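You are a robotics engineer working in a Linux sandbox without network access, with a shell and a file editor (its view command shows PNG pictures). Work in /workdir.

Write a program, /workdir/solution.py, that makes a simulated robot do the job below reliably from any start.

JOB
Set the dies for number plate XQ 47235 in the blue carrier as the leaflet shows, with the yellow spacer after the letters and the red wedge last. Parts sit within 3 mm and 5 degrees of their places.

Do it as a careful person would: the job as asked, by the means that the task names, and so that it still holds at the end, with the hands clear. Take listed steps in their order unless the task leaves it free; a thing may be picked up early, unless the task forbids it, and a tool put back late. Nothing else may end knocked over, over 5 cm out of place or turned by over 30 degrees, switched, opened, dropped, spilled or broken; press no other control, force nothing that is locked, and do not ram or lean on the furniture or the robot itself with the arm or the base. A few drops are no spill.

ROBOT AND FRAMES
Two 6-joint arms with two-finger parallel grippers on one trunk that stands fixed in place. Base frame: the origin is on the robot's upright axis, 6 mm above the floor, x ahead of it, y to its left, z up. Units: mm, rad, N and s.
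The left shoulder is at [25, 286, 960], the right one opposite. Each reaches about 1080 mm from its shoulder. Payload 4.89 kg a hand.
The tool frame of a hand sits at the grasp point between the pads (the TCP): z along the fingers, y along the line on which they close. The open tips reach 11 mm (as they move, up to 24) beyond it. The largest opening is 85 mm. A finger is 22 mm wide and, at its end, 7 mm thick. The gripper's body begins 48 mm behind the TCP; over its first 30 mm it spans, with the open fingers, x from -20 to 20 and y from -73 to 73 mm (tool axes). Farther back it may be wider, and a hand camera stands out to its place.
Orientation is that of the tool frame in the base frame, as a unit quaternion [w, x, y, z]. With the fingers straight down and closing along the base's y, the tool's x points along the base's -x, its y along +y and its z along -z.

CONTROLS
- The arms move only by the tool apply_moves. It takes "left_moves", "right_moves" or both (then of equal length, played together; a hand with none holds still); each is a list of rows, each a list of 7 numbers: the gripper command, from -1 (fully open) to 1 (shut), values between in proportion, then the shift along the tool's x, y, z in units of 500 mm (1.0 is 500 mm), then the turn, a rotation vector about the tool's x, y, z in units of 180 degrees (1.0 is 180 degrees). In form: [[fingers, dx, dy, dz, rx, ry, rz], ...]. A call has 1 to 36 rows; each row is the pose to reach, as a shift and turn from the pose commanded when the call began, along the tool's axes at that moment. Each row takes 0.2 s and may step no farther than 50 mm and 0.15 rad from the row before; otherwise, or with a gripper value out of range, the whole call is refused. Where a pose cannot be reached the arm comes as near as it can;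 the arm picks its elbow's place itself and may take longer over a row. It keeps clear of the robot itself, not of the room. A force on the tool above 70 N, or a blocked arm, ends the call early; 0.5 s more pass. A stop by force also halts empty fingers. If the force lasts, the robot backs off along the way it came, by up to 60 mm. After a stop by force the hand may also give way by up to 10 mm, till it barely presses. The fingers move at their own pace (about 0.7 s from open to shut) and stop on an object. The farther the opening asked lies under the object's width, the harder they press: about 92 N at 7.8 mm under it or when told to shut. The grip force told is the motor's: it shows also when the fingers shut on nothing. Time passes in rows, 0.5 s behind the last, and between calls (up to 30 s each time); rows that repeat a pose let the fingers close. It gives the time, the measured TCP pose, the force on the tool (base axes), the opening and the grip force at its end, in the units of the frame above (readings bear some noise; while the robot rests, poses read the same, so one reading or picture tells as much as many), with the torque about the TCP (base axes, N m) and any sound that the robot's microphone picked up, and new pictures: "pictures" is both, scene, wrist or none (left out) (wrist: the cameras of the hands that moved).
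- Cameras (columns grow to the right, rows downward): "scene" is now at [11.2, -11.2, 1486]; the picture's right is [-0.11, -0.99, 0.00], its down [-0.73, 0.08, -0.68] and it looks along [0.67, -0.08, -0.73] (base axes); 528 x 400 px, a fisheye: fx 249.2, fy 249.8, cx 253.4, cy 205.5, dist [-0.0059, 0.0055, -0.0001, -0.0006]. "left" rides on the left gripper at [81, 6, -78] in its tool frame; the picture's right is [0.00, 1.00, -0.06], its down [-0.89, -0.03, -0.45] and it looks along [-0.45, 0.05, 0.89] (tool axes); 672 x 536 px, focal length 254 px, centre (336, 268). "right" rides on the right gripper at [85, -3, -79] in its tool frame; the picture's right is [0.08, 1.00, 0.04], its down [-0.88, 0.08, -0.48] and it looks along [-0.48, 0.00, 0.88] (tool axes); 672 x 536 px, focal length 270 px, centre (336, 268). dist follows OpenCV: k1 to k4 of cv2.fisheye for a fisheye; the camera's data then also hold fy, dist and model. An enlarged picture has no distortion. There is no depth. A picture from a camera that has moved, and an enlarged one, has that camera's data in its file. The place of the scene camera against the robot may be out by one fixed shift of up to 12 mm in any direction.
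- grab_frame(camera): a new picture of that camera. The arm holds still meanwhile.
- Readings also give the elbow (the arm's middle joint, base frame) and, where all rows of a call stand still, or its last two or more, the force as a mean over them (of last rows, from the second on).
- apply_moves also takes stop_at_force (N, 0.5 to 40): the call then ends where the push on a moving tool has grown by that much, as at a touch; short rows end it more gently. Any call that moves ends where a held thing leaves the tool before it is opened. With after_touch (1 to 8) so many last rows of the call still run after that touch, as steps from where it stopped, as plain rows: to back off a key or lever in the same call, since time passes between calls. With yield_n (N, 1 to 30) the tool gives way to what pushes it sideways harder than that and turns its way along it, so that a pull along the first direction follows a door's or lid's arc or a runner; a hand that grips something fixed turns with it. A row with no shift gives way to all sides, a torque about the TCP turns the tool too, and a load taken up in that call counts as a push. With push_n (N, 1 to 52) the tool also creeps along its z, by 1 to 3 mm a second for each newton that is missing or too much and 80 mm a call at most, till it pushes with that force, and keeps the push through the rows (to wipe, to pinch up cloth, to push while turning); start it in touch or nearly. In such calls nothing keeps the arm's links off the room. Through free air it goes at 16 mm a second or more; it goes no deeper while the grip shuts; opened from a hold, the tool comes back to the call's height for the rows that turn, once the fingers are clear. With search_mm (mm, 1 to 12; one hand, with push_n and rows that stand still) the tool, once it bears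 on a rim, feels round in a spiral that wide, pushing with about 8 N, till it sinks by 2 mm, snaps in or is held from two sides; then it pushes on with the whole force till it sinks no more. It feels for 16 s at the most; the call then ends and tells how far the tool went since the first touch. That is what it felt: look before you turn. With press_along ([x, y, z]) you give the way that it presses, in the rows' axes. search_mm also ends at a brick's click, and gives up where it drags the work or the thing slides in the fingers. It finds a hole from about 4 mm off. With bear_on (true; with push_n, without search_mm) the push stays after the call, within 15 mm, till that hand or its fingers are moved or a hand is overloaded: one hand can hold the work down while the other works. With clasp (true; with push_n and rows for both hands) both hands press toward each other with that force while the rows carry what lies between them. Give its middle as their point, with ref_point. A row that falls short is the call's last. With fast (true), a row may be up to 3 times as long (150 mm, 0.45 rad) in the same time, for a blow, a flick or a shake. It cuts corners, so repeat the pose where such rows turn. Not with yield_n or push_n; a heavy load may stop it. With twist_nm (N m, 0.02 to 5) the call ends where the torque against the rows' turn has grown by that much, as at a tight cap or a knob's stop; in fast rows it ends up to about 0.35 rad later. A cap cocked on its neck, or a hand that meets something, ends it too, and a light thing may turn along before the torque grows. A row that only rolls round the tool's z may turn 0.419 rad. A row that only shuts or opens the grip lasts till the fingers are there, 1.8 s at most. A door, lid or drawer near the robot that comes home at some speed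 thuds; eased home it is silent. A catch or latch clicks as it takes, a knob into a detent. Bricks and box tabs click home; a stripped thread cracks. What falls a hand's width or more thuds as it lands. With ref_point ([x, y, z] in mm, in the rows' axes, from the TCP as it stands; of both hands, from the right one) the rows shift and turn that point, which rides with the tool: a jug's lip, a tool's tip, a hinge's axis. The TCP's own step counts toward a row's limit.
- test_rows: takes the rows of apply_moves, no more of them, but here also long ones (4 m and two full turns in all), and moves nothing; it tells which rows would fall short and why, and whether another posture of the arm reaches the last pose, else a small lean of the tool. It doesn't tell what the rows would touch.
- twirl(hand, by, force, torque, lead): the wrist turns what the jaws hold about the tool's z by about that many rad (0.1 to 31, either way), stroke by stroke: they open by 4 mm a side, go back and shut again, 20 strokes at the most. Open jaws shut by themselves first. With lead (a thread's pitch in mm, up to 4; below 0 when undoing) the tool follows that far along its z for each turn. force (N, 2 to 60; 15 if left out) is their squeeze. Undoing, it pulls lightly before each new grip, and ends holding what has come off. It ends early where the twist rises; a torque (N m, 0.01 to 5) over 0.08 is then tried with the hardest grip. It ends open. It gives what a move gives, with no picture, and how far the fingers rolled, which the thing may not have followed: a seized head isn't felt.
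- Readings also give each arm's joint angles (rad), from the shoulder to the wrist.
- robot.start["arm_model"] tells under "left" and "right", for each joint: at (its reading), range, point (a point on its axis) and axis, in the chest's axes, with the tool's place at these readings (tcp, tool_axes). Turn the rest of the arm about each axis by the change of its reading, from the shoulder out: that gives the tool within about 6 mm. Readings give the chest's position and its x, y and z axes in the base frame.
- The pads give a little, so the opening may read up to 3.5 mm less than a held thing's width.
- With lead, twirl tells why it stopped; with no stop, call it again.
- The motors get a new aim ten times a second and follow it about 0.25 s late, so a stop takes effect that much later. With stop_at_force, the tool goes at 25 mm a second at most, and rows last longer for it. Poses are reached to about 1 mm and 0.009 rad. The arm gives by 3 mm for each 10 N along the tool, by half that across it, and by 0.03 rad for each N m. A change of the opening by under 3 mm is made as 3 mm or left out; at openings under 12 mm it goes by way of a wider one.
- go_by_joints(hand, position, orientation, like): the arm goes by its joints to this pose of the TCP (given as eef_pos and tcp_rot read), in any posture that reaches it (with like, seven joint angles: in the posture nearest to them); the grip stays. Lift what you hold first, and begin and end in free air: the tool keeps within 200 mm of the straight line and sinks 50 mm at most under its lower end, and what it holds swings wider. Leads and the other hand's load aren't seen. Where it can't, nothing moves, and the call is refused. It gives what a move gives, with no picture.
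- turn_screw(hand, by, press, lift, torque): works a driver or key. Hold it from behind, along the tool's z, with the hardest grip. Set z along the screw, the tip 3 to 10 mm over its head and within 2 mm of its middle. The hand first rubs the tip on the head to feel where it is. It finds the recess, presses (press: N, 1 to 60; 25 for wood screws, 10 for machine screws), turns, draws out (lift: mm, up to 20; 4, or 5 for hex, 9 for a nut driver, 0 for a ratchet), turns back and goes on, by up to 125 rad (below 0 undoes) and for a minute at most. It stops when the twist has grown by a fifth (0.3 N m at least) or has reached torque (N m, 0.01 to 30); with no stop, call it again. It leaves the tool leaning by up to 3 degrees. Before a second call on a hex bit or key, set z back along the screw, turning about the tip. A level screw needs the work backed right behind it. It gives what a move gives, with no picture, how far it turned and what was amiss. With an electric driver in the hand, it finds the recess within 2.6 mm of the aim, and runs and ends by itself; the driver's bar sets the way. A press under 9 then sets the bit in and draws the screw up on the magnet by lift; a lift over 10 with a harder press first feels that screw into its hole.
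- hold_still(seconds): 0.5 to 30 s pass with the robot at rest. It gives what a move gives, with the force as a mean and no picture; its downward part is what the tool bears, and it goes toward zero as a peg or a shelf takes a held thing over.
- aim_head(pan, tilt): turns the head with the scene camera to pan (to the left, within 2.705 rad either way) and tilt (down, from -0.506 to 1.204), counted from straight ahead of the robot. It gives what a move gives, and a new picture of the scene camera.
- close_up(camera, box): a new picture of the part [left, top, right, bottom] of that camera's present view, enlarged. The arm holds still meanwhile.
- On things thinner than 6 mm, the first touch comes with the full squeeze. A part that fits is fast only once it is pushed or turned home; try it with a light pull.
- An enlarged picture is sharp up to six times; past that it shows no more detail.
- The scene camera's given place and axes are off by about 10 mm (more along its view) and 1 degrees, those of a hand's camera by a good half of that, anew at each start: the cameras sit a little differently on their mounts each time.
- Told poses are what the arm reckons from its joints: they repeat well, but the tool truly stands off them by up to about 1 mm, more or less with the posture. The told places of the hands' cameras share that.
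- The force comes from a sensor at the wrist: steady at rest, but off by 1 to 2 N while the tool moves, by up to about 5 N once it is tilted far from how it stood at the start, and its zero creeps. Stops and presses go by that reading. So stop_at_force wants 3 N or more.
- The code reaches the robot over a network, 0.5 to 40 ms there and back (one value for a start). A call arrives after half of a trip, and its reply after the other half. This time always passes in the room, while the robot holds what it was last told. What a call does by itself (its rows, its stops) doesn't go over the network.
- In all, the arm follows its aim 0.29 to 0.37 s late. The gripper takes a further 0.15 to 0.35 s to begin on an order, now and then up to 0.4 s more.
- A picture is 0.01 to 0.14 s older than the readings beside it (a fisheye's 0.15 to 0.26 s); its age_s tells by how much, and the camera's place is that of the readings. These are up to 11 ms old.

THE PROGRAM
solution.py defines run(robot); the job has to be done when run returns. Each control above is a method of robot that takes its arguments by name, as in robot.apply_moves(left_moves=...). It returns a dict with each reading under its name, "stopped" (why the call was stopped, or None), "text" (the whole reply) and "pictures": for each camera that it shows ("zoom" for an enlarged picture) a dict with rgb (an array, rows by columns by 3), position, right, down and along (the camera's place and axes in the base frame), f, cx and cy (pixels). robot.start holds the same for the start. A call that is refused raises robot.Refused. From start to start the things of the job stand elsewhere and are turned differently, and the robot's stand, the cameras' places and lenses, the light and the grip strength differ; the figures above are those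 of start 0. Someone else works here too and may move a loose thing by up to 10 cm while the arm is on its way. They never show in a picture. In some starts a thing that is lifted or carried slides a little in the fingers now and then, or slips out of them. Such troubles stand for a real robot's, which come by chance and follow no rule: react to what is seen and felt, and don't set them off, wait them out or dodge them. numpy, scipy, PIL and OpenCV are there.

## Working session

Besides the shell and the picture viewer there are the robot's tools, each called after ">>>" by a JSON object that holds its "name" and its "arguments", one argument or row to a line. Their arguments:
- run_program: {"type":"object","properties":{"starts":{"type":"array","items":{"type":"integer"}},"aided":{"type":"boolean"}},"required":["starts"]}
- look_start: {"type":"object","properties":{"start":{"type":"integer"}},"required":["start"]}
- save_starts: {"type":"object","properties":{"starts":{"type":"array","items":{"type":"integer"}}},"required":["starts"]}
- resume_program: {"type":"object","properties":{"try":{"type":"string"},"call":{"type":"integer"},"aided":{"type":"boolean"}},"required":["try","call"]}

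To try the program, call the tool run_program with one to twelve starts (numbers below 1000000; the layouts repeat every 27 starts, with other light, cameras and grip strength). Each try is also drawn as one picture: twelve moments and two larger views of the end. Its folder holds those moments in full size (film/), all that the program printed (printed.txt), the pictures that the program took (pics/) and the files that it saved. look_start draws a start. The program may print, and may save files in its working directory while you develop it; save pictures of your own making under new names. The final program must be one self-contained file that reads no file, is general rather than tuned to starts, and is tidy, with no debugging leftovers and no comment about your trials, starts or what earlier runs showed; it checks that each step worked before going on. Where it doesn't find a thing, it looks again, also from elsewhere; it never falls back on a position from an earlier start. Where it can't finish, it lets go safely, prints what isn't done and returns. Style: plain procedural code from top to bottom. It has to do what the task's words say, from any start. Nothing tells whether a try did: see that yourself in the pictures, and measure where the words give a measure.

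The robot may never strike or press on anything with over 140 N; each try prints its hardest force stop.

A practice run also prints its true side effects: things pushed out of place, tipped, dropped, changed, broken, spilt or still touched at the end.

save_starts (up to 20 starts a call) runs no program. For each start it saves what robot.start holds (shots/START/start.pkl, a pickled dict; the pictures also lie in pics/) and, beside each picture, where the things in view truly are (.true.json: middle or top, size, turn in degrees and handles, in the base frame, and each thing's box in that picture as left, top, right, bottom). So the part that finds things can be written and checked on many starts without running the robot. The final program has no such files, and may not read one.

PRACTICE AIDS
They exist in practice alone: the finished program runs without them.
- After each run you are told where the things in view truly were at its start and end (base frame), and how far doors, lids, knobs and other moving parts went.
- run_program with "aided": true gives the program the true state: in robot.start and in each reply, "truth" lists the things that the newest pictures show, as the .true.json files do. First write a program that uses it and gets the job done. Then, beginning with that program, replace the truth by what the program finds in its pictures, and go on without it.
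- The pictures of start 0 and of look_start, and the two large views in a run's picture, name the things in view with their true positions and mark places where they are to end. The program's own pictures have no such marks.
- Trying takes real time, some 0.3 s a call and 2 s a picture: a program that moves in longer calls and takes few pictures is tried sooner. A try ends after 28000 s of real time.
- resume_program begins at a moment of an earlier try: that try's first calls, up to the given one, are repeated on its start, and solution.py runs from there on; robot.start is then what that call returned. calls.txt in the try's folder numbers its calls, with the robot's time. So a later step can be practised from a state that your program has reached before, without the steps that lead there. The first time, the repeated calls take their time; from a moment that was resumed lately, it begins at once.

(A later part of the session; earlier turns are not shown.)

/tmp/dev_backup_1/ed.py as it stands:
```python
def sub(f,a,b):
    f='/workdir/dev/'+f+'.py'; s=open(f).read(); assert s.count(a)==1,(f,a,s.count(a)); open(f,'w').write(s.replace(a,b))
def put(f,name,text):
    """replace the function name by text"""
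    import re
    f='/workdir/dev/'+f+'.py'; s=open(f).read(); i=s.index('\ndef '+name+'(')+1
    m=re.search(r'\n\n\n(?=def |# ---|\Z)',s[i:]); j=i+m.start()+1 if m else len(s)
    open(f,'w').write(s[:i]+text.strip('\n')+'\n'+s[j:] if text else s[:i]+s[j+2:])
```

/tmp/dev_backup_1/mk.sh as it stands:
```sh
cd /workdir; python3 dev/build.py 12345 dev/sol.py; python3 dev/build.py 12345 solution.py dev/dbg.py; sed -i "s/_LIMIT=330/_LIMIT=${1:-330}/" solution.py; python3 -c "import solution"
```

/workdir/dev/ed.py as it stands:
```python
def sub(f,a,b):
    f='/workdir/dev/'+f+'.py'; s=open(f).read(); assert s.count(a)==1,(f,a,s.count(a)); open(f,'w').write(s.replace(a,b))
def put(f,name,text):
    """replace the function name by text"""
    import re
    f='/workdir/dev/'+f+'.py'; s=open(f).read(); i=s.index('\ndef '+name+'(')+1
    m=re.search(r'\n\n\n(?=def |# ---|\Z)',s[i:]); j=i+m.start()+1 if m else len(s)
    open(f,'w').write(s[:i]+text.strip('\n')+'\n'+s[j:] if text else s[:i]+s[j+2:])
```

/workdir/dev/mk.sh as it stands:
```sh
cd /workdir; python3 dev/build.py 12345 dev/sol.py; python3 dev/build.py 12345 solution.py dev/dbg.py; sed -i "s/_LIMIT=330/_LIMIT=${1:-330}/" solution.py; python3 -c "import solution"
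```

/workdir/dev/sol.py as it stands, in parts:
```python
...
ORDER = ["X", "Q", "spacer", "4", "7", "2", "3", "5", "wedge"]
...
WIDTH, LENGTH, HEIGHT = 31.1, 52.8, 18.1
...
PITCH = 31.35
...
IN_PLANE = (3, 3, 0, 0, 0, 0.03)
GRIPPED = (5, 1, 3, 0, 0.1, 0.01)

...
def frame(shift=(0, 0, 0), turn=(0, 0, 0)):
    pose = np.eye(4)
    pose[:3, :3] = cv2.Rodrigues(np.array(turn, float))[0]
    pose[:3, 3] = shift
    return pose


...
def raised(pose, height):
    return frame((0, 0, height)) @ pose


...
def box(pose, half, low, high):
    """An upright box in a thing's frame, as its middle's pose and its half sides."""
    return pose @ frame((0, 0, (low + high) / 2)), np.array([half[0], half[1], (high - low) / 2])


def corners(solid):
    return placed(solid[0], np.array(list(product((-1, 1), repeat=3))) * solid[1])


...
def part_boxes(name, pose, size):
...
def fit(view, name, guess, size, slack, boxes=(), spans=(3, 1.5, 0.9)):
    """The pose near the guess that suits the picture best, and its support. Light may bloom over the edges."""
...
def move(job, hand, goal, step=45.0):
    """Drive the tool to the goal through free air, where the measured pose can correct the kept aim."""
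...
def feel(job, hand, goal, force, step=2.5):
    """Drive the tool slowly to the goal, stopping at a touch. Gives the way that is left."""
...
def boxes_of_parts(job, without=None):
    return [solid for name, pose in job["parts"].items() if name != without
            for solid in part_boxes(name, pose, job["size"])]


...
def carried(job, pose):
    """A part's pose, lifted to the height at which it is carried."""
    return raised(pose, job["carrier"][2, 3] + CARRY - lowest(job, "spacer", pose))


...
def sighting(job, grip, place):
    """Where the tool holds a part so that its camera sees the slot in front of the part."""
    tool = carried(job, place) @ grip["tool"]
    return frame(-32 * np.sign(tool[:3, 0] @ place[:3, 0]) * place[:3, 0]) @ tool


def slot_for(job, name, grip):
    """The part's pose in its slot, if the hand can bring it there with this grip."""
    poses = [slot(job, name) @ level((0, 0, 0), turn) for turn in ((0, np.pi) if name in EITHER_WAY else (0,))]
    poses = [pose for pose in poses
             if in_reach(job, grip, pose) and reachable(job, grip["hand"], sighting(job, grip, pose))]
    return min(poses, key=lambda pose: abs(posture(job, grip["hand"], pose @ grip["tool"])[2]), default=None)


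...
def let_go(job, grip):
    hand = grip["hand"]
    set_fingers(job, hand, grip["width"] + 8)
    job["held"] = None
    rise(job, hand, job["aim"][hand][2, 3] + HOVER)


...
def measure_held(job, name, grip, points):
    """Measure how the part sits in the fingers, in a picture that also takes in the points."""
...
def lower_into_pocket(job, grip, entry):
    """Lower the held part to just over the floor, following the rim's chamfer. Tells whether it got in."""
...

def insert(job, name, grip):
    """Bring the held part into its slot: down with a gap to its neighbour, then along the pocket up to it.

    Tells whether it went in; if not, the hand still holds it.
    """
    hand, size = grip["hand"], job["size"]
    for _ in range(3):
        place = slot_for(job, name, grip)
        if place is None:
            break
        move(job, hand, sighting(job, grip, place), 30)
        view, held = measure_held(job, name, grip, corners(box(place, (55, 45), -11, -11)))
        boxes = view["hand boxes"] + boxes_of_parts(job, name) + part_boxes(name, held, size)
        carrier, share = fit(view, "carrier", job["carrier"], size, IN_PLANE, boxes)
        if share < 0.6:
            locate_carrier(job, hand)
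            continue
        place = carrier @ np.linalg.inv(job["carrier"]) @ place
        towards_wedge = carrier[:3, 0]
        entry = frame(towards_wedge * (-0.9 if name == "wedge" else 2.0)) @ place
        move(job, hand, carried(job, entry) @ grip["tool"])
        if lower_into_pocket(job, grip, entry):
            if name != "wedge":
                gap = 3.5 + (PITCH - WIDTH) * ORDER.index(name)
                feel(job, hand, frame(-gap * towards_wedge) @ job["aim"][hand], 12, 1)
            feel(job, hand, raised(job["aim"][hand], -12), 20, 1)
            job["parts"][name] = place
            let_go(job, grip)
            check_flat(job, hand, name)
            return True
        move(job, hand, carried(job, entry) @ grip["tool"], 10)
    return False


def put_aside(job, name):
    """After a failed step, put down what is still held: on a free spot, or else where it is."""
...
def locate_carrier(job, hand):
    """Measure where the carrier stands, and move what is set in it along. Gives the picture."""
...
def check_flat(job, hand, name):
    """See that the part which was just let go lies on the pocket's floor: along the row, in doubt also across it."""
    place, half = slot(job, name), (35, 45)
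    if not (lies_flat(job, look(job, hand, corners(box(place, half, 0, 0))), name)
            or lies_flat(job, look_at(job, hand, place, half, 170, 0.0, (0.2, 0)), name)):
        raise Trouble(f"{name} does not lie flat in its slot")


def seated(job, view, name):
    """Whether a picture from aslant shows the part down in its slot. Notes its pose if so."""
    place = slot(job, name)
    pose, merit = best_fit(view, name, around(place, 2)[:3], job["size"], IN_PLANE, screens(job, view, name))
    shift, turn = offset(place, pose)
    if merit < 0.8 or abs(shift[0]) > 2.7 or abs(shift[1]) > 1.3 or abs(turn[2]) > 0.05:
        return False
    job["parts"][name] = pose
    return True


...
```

View /tmp/m.png

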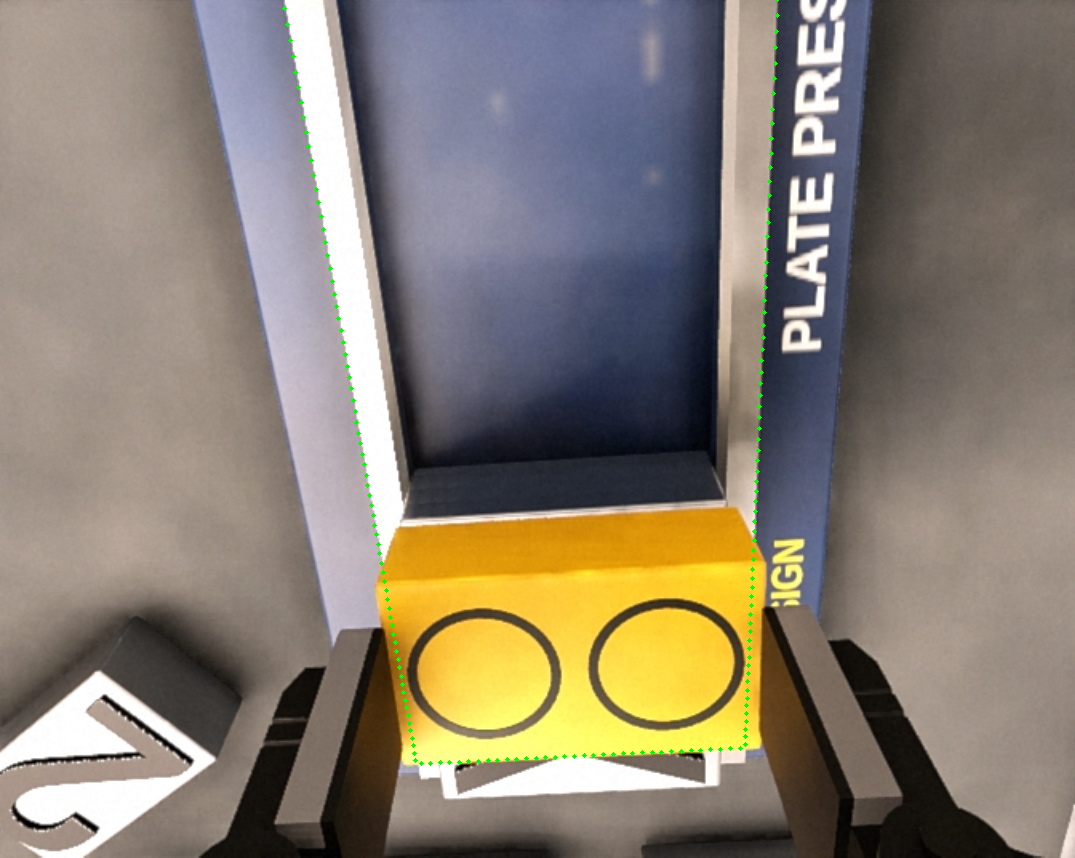

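```bash
cd /workdir && cat > /tmp/e.py <<'EOF'
from ed import *
sub('p1','''GRIPPED = (5''','''SIDEWAYS = (0.3, 3, 0, 0, 0, 0.03)
GRIPPED = (5''')
put('p5','insert','''
def insert(job, name, grip):
    """Bring the held part into its slot: down with a gap to its neighbour, then along the pocket up to it.

    Tells whether it went in; if not, the hand still holds it.
    """
    hand, size = grip["hand"], job["size"]
    for attempt in range(3):
        if attempt:
            locate_carrier(job, hand)
        place = slot_for(job, name, grip)
        if place is None:
            break
        move(job, hand, sighting(job, grip, place), 30)
        view, held = measure_held(job, name, grip, corners(box(place, (55, 45), -11, -11)))
        boxes = view["hand boxes"] + boxes_of_parts(job, name) + part_boxes(name, held, size)
        carrier, share = fit(view, "carrier", job["carrier"], size, SIDEWAYS, boxes)
        if share < 0.6:
            continue
        place = carrier @ np.linalg.inv(job["carrier"]) @ place
        towards_wedge = carrier[:3, 0]
        entry = frame(towards_wedge * (-0.9 if name == "wedge" else 2.0)) @ place
        move(job, hand, carried(job, entry) @ grip["tool"])
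        if lower_into_pocket(job, grip, entry):
            if name != "wedge":
                gap = 3.5 + (PITCH - WIDTH) * ORDER.index(name)
                feel(job, hand, frame(-gap * towards_wedge) @ job["aim"][hand], 12, 1)
            feel(job, hand, raised(job["aim"][hand], -12), 20, 1)
            job["parts"][name] = place
            let_go(job, grip)
            check_flat(job, hand, name)
            return True
        move(job, hand, carried(job, entry) @ grip["tool"], 10)
    return False
''')
sub('p5','''    if merit < 0.8 or abs(shift[0]) > 2.7 or abs(shift[1]) > 1.3 or abs(turn[2]) > 0.05:''','''    if merit < 0.8 or not -3 < shift[0] < 1.7 or abs(shift[1]) > 1.5 or abs(turn[2]) > 0.05:''')
EOF
PYTHONPATH=dev python3 /tmp/e.py && bash dev/mk.sh 700
```

```text
(no output)
```

>>> {"name": "run_program", "arguments": {
  "starts": [46,54,55,56,57,58,59,60,61,62,63,64],
  "aided": true
}}

```text
start 46: the program ran to its end; ended at 417 s after 217 calls; force stops 0; side effects: none; picture: runs/026_start46/film.png
truly, at the start (base frame, mm): letter x die middle [825.0, 329.0, 764.0], turned 96.0 degrees; letter q die middle [889.0, 15.0, 764.0], turned 110.0 degrees; seal spacer middle [847.0, -248.0, 763.0], turned 64.0 degrees; figure four die middle [655.0, 297.0, 764.0], turned -157.0 degrees; figure seven die middle [889.0, 222.0, 764.0], turned 159.0 degrees; figure two die middle [906.0, -305.0, 764.0], turned 50.0 degrees; figure three die middle [812.0, 476.0, 759.0], turned 63.0 degrees; figure five die middle [745.0, -225.0, 764.0], turned -164.0 degrees; locking wedge middle [913.0, -218.0, 771.0], turned -121.0 degrees; letter k die middle [706.0, 240.0, 764.0], turned -84.0 degrees; figure one die middle [788.0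, 248.0, 764.0], turned -84.0 degrees; figure eight die middle [831.0, -194.0, 764.0], turned -84.0 degrees; die carrier middle [771.0, 23.0, 764.0], turned -84.0 degrees
truly, at the end (base frame, mm): letter x die middle [759.0, 148.0, 777.0], turned -84.0 degrees; letter q die middle [762.0, 117.0, 777.0], turned -84.0 degrees; seal spacer middle [765.0, 86.0, 776.0], turned -84.0 degrees; figure four die middle [768.0, 56.0, 777.0], turned -84.0 degrees; figure seven die middle [771.0, 25.0, 777.0], turned -84.0 degrees; figure two die middle [774.0, -6.0, 777.0], turned -84.0 degrees; figure three die middle [777.0, -37.0, 777.0], turned -84.0 degrees; figure five die middle [780.0, -67.0, 777.0], turned -84.0 degrees; locking wedge middle [783.0, -99.0, 784.0], turned 95.0 degrees; letter k die middle [706.0, 240.0, 764.0], turned -84.0 degrees; figure one die middle [788.0, 248.0, 764.0], turned -84.0 degrees
196 Trying again: wedge is not where it was.
217 All nine parts sit in their slots.
217 real 416 s

start 54: the program ran to its end; ended at 420 s after 224 calls; force stops 0; side effects: none; picture: runs/026_start54/film.png
truly, at the start (base frame, mm): letter x die middle [713.0, -174.0, 750.0], turned -95.0 degrees; letter q die middle [864.0, 136.0, 750.0], turned 142.0 degrees; seal spacer middle [916.0, -150.0, 748.0], turned 158.0 degrees; figure four die middle [846.0, 378.0, 750.0], turned -141.0 degrees; figure seven die middle [743.0, 382.0, 750.0], turned 44.0 degrees; figure two die middle [722.0, -382.0, 745.0], turned -68.0 degrees; figure three die middle [900.0, -250.0, 750.0], turned 111.0 degrees; figure five die middle [881.0, 33.0, 750.0], turned -114.0 degrees; locking wedge middle [871.0, -371.0, 751.0], turned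 -131.0 degrees; letter k die middle [695.0, 283.0, 750.0], turned -83.0 degrees; figure one die middle [777.0, 293.0, 750.0], turned -83.0 degrees; die carrier middle [764.0, 70.0, 749.0], turned -83.0 degrees; die pan middle [793.0, 73.0, 741.0], turned -83.0 degrees; figure eight die middle [827.0, -144.0, 750.0], turned -83.0 degrees
truly, at the end (base frame, mm): letter x die middle [750.0, 195.0, 763.0], turned -83.0 degrees; letter q die middle [753.0, 164.0, 763.0], turned -83.0 degrees; seal spacer middle [757.0, 133.0, 761.0], turned -83.0 degrees; figure four die middle [760.0, 102.0, 763.0], turned -84.0 degrees; figure seven die middle [764.0, 71.0, 763.0], turned -84.0 degrees; figure two die middle [767.0, 40.0, 763.0], turned -84.0 degrees; figure three die middle [771.0, 10.0, 763.0], turned -84.0 degrees; figure five die middle [775.0, -21.0, 763.0], turned -84.0 degrees; locking wedge middle [778.0, -54.0, 770.0], turned -84.0 degrees; letter k die middle [695.0, 283.0, 750.0], turned -83.0 degrees; figure one die middle [777.0, 293.0, 750.0], turned -83.0 degrees
60 Trying again: Q is not where it was.
163 Trying again: the right hand did not get through: stopped in row 5 (right hand): the held thing left the tool; the commanded pose is now the measured one.
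224 All nine parts sit in their slots.
224 real 408 s

start 55: the program ran to its end; ended at 482 s after 245 calls; force stops 0; side effects: none; picture: runs/026_start55/film.png
truly, at the start (base frame, mm): letter x die middle [794.0, -22.0, 747.0], turned -2.0 degrees; letter q die middle [901.0, 136.0, 747.0], turned -56.0 degrees; seal spacer middle [1005.0, 30.0, 745.0], turned 163.0 degrees; figure four die middle [755.0, -475.0, 747.0], turned 30.0 degrees; figure seven die middle [972.0, -414.0, 747.0], turned -112.0 degrees; figure two die middle [876.0, -504.0, 747.0], turned 75.0 degrees; figure three die middle [948.0, -272.0, 747.0], turned 11.0 degrees; figure five die middle [1029.0, 120.0, 747.0], turned 10.0 degrees; locking wedge middle [914.0, -607.0, 749.0], turned -91.0 degrees; letter k die middle [854.0, 68.0, 747.0], turned -96.0 degrees
truly, at the end (base frame, mm): letter x die middle [889.0, -28.0, 760.0], turned -96.0 degrees; letter q die middle [886.0, -59.0, 760.0], turned -96.0 degrees; seal spacer middle [882.0, -90.0, 759.0], turned -96.0 degrees; figure four die middle [879.0, -121.0, 760.0], turned -96.0 degrees; figure seven die middle [876.0, -152.0, 760.0], turned -96.0 degrees; figure two die middle [873.0, -183.0, 760.0], turned -96.0 degrees; figure three die middle [870.0, -213.0, 760.0], turned -96.0 degrees; figure five die middle [866.0, -244.0, 760.0], turned -96.0 degrees; locking wedge middle [863.0, -277.0, 767.0], turned 84.0 degrees
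245 All nine parts sit in their slots.
245 real 467 s

start 56: the program ran to its end; ended at 508 s after 256 calls; force stops 0; side effects: none; picture: runs/026_start56/film.png
truly, at the start (base frame, mm): letter x die middle [781.0, -335.0, 750.0], turned -47.0 degrees; letter q die middle [909.0, -2.0, 750.0], turned -43.0 degrees; seal spacer middle [851.0, -346.0, 748.0], turned 94.0 degrees; figure four die middle [811.0, 282.0, 750.0], turned 109.0 degrees; figure seven die middle [881.0, 350.0, 745.0], turned 179.0 degrees; figure two die middle [814.0, -511.0, 745.0], turned -98.0 degrees; figure three die middle [896.0, -129.0, 750.0], turned -11.0 degrees; figure five die middle [948.0, 161.0, 750.0], turned -53.0 degrees; locking wedge middle [908.0, -191.0, 756.0], turned -78.0 degrees; figure eight die middle [844.0, -294.0, 750.0], turned -91.0 degrees; letter k die middle [776.0, 130.0, 750.0], turned -91.0 degrees; die carrier middle [812.0, -82.0, 749.0], turned -91.0 degrees; die pan middle [840.0, -83.0, 741.0], turned -91.0 degrees; figure one die middle [855.0, 128.0, 750.0], turned -91.0 degrees
truly, at the end (base frame, mm): letter x die middle [816.0, 44.0, 763.0], turned -91.0 degrees; letter q die middle [815.0, 13.0, 763.0], turned -91.0 degrees; seal spacer middle [814.0, -18.0, 762.0], turned 89.0 degrees; figure four die middle [814.0, -49.0, 763.0], turned -91.0 degrees; figure seven die middle [813.0, -80.0, 763.0], turned -91.0 degrees; figure two die middle [812.0, -111.0, 763.0], turned -91.0 degrees; figure three die middle [811.0, -143.0, 763.0], turned -91.0 degrees; figure five die middle [810.0, -174.0, 763.0], turned -91.0 degrees; locking wedge middle [809.0, -206.0, 770.0], turned 88.0 degrees
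87 Trying again: the right hand did not get through: stopped in row 7 (right hand): the held thing left the tool; the commanded pose is now the measured one.
256 All nine parts sit in their slots.
256 real 491 s

start 57: the program ran to its end; ended at 535 s after 279 calls; force stops 0; side effects: none; picture: runs/026_start57/film.png
truly, at the start (base frame, mm): letter x die middle [948.0, 297.0, 748.0], turned 24.0 degrees; letter q die middle [1031.0, -46.0, 748.0], turned 175.0 degrees; seal spacer middle [903.0, -132.0, 746.0], turned -57.0 degrees; figure four die middle [800.0, -67.0, 748.0], turned 152.0 degrees; figure seven die middle [832.0, -169.0, 748.0], turned 173.0 degrees; figure two die middle [941.0, 509.0, 748.0], turned -84.0 degrees; figure three die middle [827.0, 498.0, 748.0], turned -9.0 degrees; figure five die middle [746.0, 590.0, 743.0], turned 106.0 degrees; locking wedge middle [994.0, 41.0, 754.0], turned -58.0 degrees; letter k die middle [795.0, 374.0, 748.0], turned -83.0 degrees; figure one die middle [873.0, 384.0, 748.0], turned -83.0 degrees; die carrier middle [864.0, 158.0, 747.0], turned -83.0 degrees
truly, at the end (base frame, mm): letter x die middle [848.0, 288.0, 761.0], turned -83.0 degrees; letter q die middle [852.0, 256.0, 761.0], turned -83.0 degrees; seal spacer middle [856.0, 224.0, 760.0], turned 97.0 degrees; figure four die middle [860.0, 192.0, 761.0], turned -83.0 degrees; figure seven die middle [864.0, 160.0, 761.0], turned -83.0 degrees; figure two die middle [868.0, 128.0, 761.0], turned -83.0 degrees; figure three die middle [871.0, 96.0, 761.0], turned -83.0 degrees; figure five die middle [876.0, 64.0, 761.0], turned -83.0 degrees; locking wedge middle [880.0, 30.0, 768.0], turned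 97.0 degrees; letter k die middle [796.0, 375.0, 748.0], turned -83.0 degrees
157 Trying again: the right hand did not get through: stopped in row 20 (right hand): the held thing left the tool; the commanded pose is now the measured one.
187 Trying again: the left hand did not get through: stopped in row 4 (left hand): the held thing left the tool; the commanded pose is now the measured one.
279 All nine parts sit in their slots.
279 real 510 s

start 58: the program ran to its end; ended at 387 s after 206 calls; force stops 0; side effects: none; picture: runs/026_start58/film.png
truly, at the start (base frame, mm): letter x die middle [686.0, -84.0, 750.0], turned -76.0 degrees; letter q die middle [919.0, 356.0, 750.0], turned -71.0 degrees; seal spacer middle [718.0, 406.0, 748.0], turned 12.0 degrees; figure four die middle [805.0, -277.0, 750.0], turned 105.0 degrees; figure seven die middle [885.0, -49.0, 750.0], turned -53.0 degrees; figure two die middle [910.0, -140.0, 750.0], turned -120.0 degrees; figure three die middle [886.0, 407.0, 750.0], turned 99.0 degrees; figure five die middle [890.0, -297.0, 750.0], turned 28.0 degrees; locking wedge middle [795.0, 399.0, 757.0], turned -4.0 degrees; letter k die middle [765.0, 286.0, 750.0], turned -93.0 degrees; figure one die middle [845.0, 281.0, 750.0], turned -93.0 degrees; die carrier middle [794.0, 64.0, 749.0], turned -93.0 degrees; figure eight die middle [819.0, -158.0, 750.0], turned -93.0 degrees; die pan middle [822.0, 62.0, 741.0], turned -93.0 degrees
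truly, at the end (base frame, mm): letter x die middle [802.0, 190.0, 763.0], turned -93.0 degrees; letter q die middle [800.0, 159.0, 763.0], turned -93.0 degrees; seal spacer middle [798.0, 128.0, 762.0], turned -93.0 degrees; figure four die middle [796.0, 96.0, 763.0], turned -93.0 degrees; figure seven die middle [794.0, 65.0, 763.0], turned -93.0 degrees; figure two die middle [792.0, 34.0, 763.0], turned -93.0 degrees; figure three die middle [791.0, 3.0, 763.0], turned -93.0 degrees; figure five die middle [789.0, -28.0, 763.0], turned -93.0 degrees; locking wedge middle [787.0, -61.0, 770.0], turned -93.0 degrees; letter k die middle [765.0, 286.0, 750.0], turned -93.0 degrees
206 All nine parts sit in their slots.
206 real 384 s

start 59: the program ran to its end; ended at 462 s after 249 calls; force stops 0; side effects: none; picture: runs/026_start59/film.png
truly, at the start (base frame, mm): letter x die middle [918.0, -429.0, 746.0], turned 57.0 degrees; letter q die middle [741.0, 353.0, 750.0], turned 55.0 degrees; seal spacer middle [919.0, -169.0, 749.0], turned 127.0 degrees; figure four die middle [917.0, 137.0, 750.0], turned -108.0 degrees; figure seven die middle [727.0, -233.0, 750.0], turned 145.0 degrees; figure two die middle [819.0, 314.0, 750.0], turned 94.0 degrees; figure three die middle [927.0, 348.0, 750.0], turned -113.0 degrees; figure five die middle [923.0, -3.0, 750.0], turned -66.0 degrees; locking wedge middle [914.0, -339.0, 757.0], turned -79.0 degrees; letter k die middle [747.0, 218.0, 750.0], turned -86.0 degrees; die carrier middle [806.0, 5.0, 750.0], turned -86.0 degrees; figure one die middle [831.0, 224.0, 750.0], turned -86.0 degrees; die pan middle [836.0, 7.0, 742.0], turned -86.0 degrees
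truly, at the end (base frame, mm): letter x die middle [798.0, 129.0, 763.0], turned -86.0 degrees; letter q die middle [800.0, 99.0, 763.0], turned -86.0 degrees; seal spacer middle [802.0, 68.0, 762.0], turned -86.0 degrees; figure four die middle [804.0, 37.0, 763.0], turned -86.0 degrees; figure seven die middle [807.0, 7.0, 763.0], turned -86.0 degrees; figure two die middle [808.0, -24.0, 763.0], turned -86.0 degrees; figure three die middle [810.0, -54.0, 763.0], turned -86.0 degrees; figure five die middle [813.0, -86.0, 763.0], turned -86.0 degrees; locking wedge middle [815.0, -118.0, 770.0], turned 94.0 degrees; letter k die middle [747.0, 219.0, 750.0], turned -86.0 degrees
65 Trying again: the left hand did not get through: stopped in row 3 (left hand): the held thing left the tool; the commanded pose is now the measured one.
77 Trying again: the left hand did not get through: stopped in row 6 (left hand): the held thing left the tool; the commanded pose is now the measured one.
150 Trying again: the right hand did not get through: stopped in row 5 (right hand): the held thing left the tool; the commanded pose is now the measured one.
249 All nine parts sit in their slots.
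249 real 438 s

start 60: the program ran to its end; ended at 486 s after 239 calls; force stops 0; side effects: none; picture: runs/026_start60/film.png
truly, at the start (base frame, mm): letter x die middle [836.0, -335.0, 748.0], turned 46.0 degrees; letter q die middle [967.0, -323.0, 748.0], turned -82.0 degrees; seal spacer middle [852.0, 293.0, 746.0], turned -139.0 degrees; figure four die middle [786.0, -432.0, 743.0], turned -71.0 degrees; figure seven die middle [1002.0, -238.0, 748.0], turned 45.0 degrees; figure two die middle [941.0, 314.0, 748.0], turned 80.0 degrees; figure three die middle [760.0, -46.0, 748.0], turned 101.0 degrees; figure five die middle [958.0, 183.0, 748.0], turned -24.0 degrees; locking wedge middle [772.0, 255.0, 754.0], turned -95.0 degrees; letter k die middle [812.0, 202.0, 748.0], turned -89.0 degrees; figure eight die middle [896.0, -217.0, 748.0], turned -89.0 degrees; figure one die middle [891.0, 202.0, 748.0], turned -89.0 degrees; die carrier middle [856.0, -8.0, 747.0], turned -89.0 degrees; die pan middle [884.0, -8.0, 738.0], turned -89.0 degrees
truly, at the end (base frame, mm): letter x die middle [855.0, 122.0, 761.0], turned -89.0 degrees; letter q die middle [855.0, 90.0, 761.0], turned -89.0 degrees; seal spacer middle [856.0, 58.0, 760.0], turned 91.0 degrees; figure four die middle [856.0, 26.0, 761.0], turned -89.0 degrees; figure seven die middle [856.0, -6.0, 761.0], turned -89.0 degrees; figure two die middle [857.0, -38.0, 761.0], turned -89.0 degrees; figure three die middle [857.0, -70.0, 761.0], turned -89.0 degrees; figure five die middle [857.0, -102.0, 761.0], turned -89.0 degrees; locking wedge middle [858.0, -136.0, 768.0], turned 90.0 degrees
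239 All nine parts sit in their slots.
239 real 480 s

start 61: the program ran to its end; ended at 393 s after 211 calls; force stops 0; side effects: none; picture: runs/026_start61/film.png
truly, at the start (base frame, mm): letter x die middle [664.0, 373.0, 758.0], turned -80.0 degrees; letter q die middle [755.0, 438.0, 758.0], turned 125.0 degrees; seal spacer middle [713.0, -220.0, 757.0], turned -46.0 degrees; figure four die middle [892.0, 274.0, 758.0], turned 4.0 degrees; figure seven die middle [897.0, 67.0, 758.0], turned 69.0 degrees; figure two die middle [712.0, -375.0, 753.0], turned 91.0 degrees; figure three die middle [812.0, 398.0, 758.0], turned 4.0 degrees; figure five die middle [871.0, -52.0, 758.0], turned -163.0 degrees; locking wedge middle [967.0, -381.0, 760.0], turned -32.0 degrees; letter k die middle [702.0, 315.0, 758.0], turned -85.0 degrees; figure eight die middle [824.0, -115.0, 758.0], turned -85.0 degrees; figure one die middle [786.0, 322.0, 758.0], turned -85.0 degrees; die carrier middle [765.0, 100.0, 758.0], turned -85.0 degrees; die pan middle [795.0, 102.0, 749.0], turned -85.0 degrees
truly, at the end (base frame, mm): letter x die middle [754.0, 232.0, 772.0], turned -85.0 degrees; letter q die middle [757.0, 199.0, 772.0], turned -85.0 degrees; seal spacer middle [760.0, 167.0, 770.0], turned -85.0 degrees; figure four die middle [763.0, 134.0, 772.0], turned -85.0 degrees; figure seven die middle [766.0, 102.0, 772.0], turned -85.0 degrees; figure two die middle [768.0, 69.0, 772.0], turned -85.0 degrees; figure three die middle [771.0, 37.0, 772.0], turned -85.0 degrees; figure five die middle [774.0, 4.0, 772.0], turned -85.0 degrees; locking wedge middle [777.0, -30.0, 780.0], turned 95.0 degrees; letter k die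 middle [702.0, 315.0, 758.0], turned -85.0 degrees; figure one die middle [786.0, 322.0, 758.0], turned -85.0 degrees
211 All nine parts sit in their slots.
211 real 389 s

start 62: the program ran to its end; ended at 386 s after 214 calls; force stops 0; side effects: none; picture: runs/026_start62/film.png
truly, at the start (base frame, mm): letter x die middle [920.0, -349.0, 764.0], turned 156.0 degrees; letter q die middle [910.0, 317.0, 764.0], turned -170.0 degrees; seal spacer middle [695.0, 286.0, 762.0], turned -155.0 degrees; figure four die middle [788.0, 280.0, 764.0], turned 63.0 degrees; figure seven die middle [868.0, -317.0, 764.0], turned -115.0 degrees; figure two die middle [812.0, -366.0, 764.0], turned -160.0 degrees; figure three die middle [959.0, 426.0, 759.0], turned 156.0 degrees; figure five die middle [733.0, -300.0, 764.0], turned -92.0 degrees; locking wedge middle [908.0, -54.0, 770.0], turned -4.0 degrees; figure eight die middle [840.0, -253.0, 764.0], turned -87.0 degrees; letter k die middle [739.0, 180.0, 764.0], turned -87.0 degrees; figure one die middle [817.0, 184.0, 764.0], turned -87.0 degrees; die carrier middle [791.0, -36.0, 763.0], turned -87.0 degrees; die pan middle [819.0, -35.0, 755.0], turned -87.0 degrees
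truly, at the end (base frame, mm): letter x die middle [786.0, 89.0, 777.0], turned -87.0 degrees; letter q die middle [787.0, 58.0, 777.0], turned -87.0 degrees; seal spacer middle [789.0, 27.0, 775.0], turned 93.0 degrees; figure four die middle [790.0, -4.0, 777.0], turned -87.0 degrees; figure seven die middle [792.0, -35.0, 777.0], turned -87.0 degrees; figure two die middle [794.0, -66.0, 777.0], turned -87.0 degrees; figure three die middle [795.0, -97.0, 777.0], turned -87.0 degrees; figure five die middle [797.0, -128.0, 777.0], turned -87.0 degrees; locking wedge middle [798.0, -160.0, 784.0], turned 93.0 degrees; letter k die middle [739.0, 180.0, 764.0], turned -87.0 degrees
214 All nine parts sit in their slots.
214 real 385 s

start 63: the program ran to its end; ended at 575 s after 292 calls; force stops 0; side effects: none; picture: runs/026_start63/film.png
truly, at the start (base frame, mm): letter x die middle [1012.0, -5.0, 747.0], turned -171.0 degrees; letter q die middle [976.0, 321.0, 747.0], turned -73.0 degrees; seal spacer middle [740.0, 444.0, 746.0], turned 103.0 degrees; figure four die middle [1000.0, -109.0, 747.0], turned -85.0 degrees; figure seven die middle [933.0, 452.0, 747.0], turned 62.0 degrees; figure two die middle [840.0, -223.0, 747.0], turned 103.0 degrees; figure three die middle [792.0, 39.0, 747.0], turned -167.0 degrees; figure five die middle [778.0, 144.0, 747.0], turned -148.0 degrees; locking wedge middle [803.0, -176.0, 754.0], turned 131.0 degrees; letter k die middle [808.0, 325.0, 747.0], turned -84.0 degrees; figure one die middle [889.0, 333.0, 747.0], turned -84.0 degrees
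truly, at the end (base frame, mm): letter x die middle [859.0, 242.0, 761.0], turned -84.0 degrees; letter q die middle [863.0, 211.0, 761.0], turned -84.0 degrees; seal spacer middle [866.0, 179.0, 759.0], turned 96.0 degrees; figure four die middle [868.0, 148.0, 761.0], turned -84.0 degrees; figure seven die middle [872.0, 116.0, 761.0], turned -84.0 degrees; figure two die middle [875.0, 85.0, 761.0], turned -84.0 degrees; figure three die middle [878.0, 53.0, 761.0], turned -84.0 degrees; figure five die middle [881.0, 22.0, 761.0], turned -84.0 degrees; locking wedge middle [884.0, -11.0, 768.0], turned 96.0 degrees; letter k die middle [808.0, 325.0, 747.0], turned -84.0 degrees
175 Trying again: the left hand did not get through: stopped in row 4 (left hand): the held thing left the tool; the commanded pose is now the measured one.
226 Trying again: the left hand did not get through: stopped in row 3 (left hand): the held thing left the tool; the commanded pose is now the measured one.
239 Trying again: the left hand did not get through: stopped in row 9 (left hand): the held thing left the tool; the commanded pose is now the measured one.
250 Trying again: the left hand did not get through: stopped in row 3 (left hand): the held thing left the tool; the commanded pose is now the measured one.
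292 All nine parts sit in their slots.
292 real 534 s

start 64: the program ran to its end; ended at 461 s after 244 calls; force stops 0; side effects: none; picture: runs/026_start64/film.png
truly, at the start (base frame, mm): letter x die middle [757.0, -199.0, 758.0], turned -173.0 degrees; letter q die middle [760.0, 579.0, 753.0], turned -158.0 degrees; seal spacer middle [890.0, 430.0, 756.0], turned 141.0 degrees; figure four die middle [783.0, 444.0, 758.0], turned -99.0 degrees; figure seven die middle [924.0, 134.0, 758.0], turned 109.0 degrees; figure two die middle [946.0, -28.0, 758.0], turned -92.0 degrees; figure three die middle [736.0, 14.0, 758.0], turned -142.0 degrees; figure five die middle [948.0, -107.0, 758.0], turned 20.0 degrees; locking wedge middle [867.0, 507.0, 765.0], turned 90.0 degrees; letter k die middle [769.0, 355.0, 758.0], turned -87.0 degrees; figure one die middle [849.0, 359.0, 758.0], turned -87.0 degrees; die carrier middle [821.0, 147.0, 757.0], turned -87.0 degrees; die pan middle [850.0, 148.0, 749.0], turned -87.0 degrees
truly, at the end (base frame, mm): letter x die middle [816.0, 274.0, 771.0], turned -87.0 degrees; letter q die middle [817.0, 242.0, 771.0], turned -87.0 degrees; seal spacer middle [819.0, 211.0, 770.0], turned 93.0 degrees; figure four die middle [820.0, 180.0, 771.0], turned -87.0 degrees; figure seven die middle [822.0, 148.0, 771.0], turned -87.0 degrees; figure two die middle [823.0, 117.0, 771.0], turned -87.0 degrees; figure three die middle [824.0, 86.0, 771.0], turned -87.0 degrees; figure five die middle [826.0, 54.0, 771.0], turned -87.0 degrees; locking wedge middle [827.0, 22.0, 778.0], turned 92.0 degrees; letter k die middle [769.0, 355.0, 758.0], turned -87.0 degrees
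60 Trying again: Q is not where it was.
244 All nine parts sit in their slots.
244 real 438 s
```

```bash
cd /workdir && cat > /tmp/e.py <<'EOF'
from ed import *
sub('p5','''    for attempt in range(3):
        if attempt:
            locate_carrier(job, hand)
        place =''','''    for _ in range(3):
        place =''')
sub('p5','''        if share < 0.6:
            continue
''','''        if share < 0.6:
            break
''')
EOF
PYTHONPATH=dev python3 /tmp/e.py && bash dev/mk.sh 700; cd dev; python3 ev.py 026; for f in ../runs/02[56]*/log.txt; do echo -n "$(grep -c ' insert ' $f)/$(grep -c measure_held $f)/$(grep -c ' pick ' $f)/$(grep -c ' examine ' $f)/$(grep -c find_tumbled $f) "; done; echo; grep -h "measure_held" -B1 ../runs/02[56]*/log.txt | grep best_fit | sed 's/.*> \([0-9.]*\)) \([a-zA-Z0-9]*\) .*/\1 \2/' | sort -n | head -12 | tr '\n' ';'; echo; grep -h SOUND ../runs/02[56]*/log.txt | cut -c5-90 | sed 's/^ *//; s/[0-9.]* s//' | sort | uniq -c | sort -rn | head
```

```text
026_start46 flat: slope<0.6 merit>0.93 dz -1.3..-0.2 | seat x -2.1..0.3 y -0.5..0.5 | carrier>0.97 F18 | moved: 
026_start54 flat: slope<1.1 merit>0.87 dz -1.5..-0.4 | seat x -2.1..-0.0 y -0.6..0.5 | carrier>0.96 F19 | moved: 
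026_start55 flat: slope<0.6 merit>0.92 dz -2.4..-0.3 | seat x -1.9..0.7 y -0.7..0.8 | carrier>0.75 F20 | moved: 
026_start56 flat: slope<1.0 merit>0.91 dz -1.8..-0.2 | seat x -1.8..0.2 y -0.9..0.7 | carrier>0.89 F19 | moved: 
026_start57 flat: slope<1.5 merit>0.90 dz -1.8..-1.1 | seat x -2.4..0.4 y -0.8..0.2 | carrier>0.96 F18 | moved: 
026_start58 flat: slope<0.8 merit>0.92 dz -1.2..-0.2 | seat x -2.0..-0.0 y -0.7..0.8 | carrier>0.98 F10 | moved: 
026_start59 flat: slope<1.1 merit>0.92 dz -1.6..-0.9 | seat x -1.9..0.3 y -0.6..0.6 | carrier>0.97 F19 | moved: figure eight die 1
026_start60 flat: slope<0.9 merit>0.94 dz -1.4..-0.0 | seat x -2.0..0.1 y -0.1..0.9 | carrier>0.86 F19 | moved: 
026_start61 flat: slope<1.6 merit>0.91 dz -1.3..0.1 | seat x -2.2..0.3 y -0.2..0.6 | carrier>0.98 F19 | moved: 
026_start62 flat: slope<1.0 merit>0.86 dz -1.6..-0.3 | seat x -2.1..0.3 y -0.6..0.4 | carrier>0.87 F19 | moved: 
026_start63 flat: slope<0.9 merit>0.91 dz -1.6..-0.7 | seat x -1.9..0.7 y -0.6..0.8 | carrier>0.97 F20 | moved: 
026_start64 flat: slope<0.8 merit>0.95 dz -1.3..-0.4 | seat x -2.2..-0.1 y -0.6..0.3 | carrier>0.98 F5 | moved: 
11/9/14/15/1 9/9/13/14/0 9/9/10/10/0 10/9/11/13/0 10/9/10/12/0 9/9/9/9/0 9/9/9/11/0 11/10/13/14/0 10/9/11/13/0 9/9/13/14/0 9/9/10/10/0 9/9/11/11/0 9/9/9/11/0 10/9/10/12/0 9/9/12/12/0 10/10/11/12/1 9/9/14/15/0 9/9/9/9/0 11/9/12/13/0 9/9/11/11/0 9/9/9/10/0 9/9/9/10/0 10/9/16/16/0 9/9/11/14/0 
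0.80 wedge;0.83 wedge;0.83 wedge;0.86 5;0.86 wedge;0.87 4;0.88 5;0.88 wedge;0.88 wedge;0.89 4;0.89 4;0.89 Q;
```

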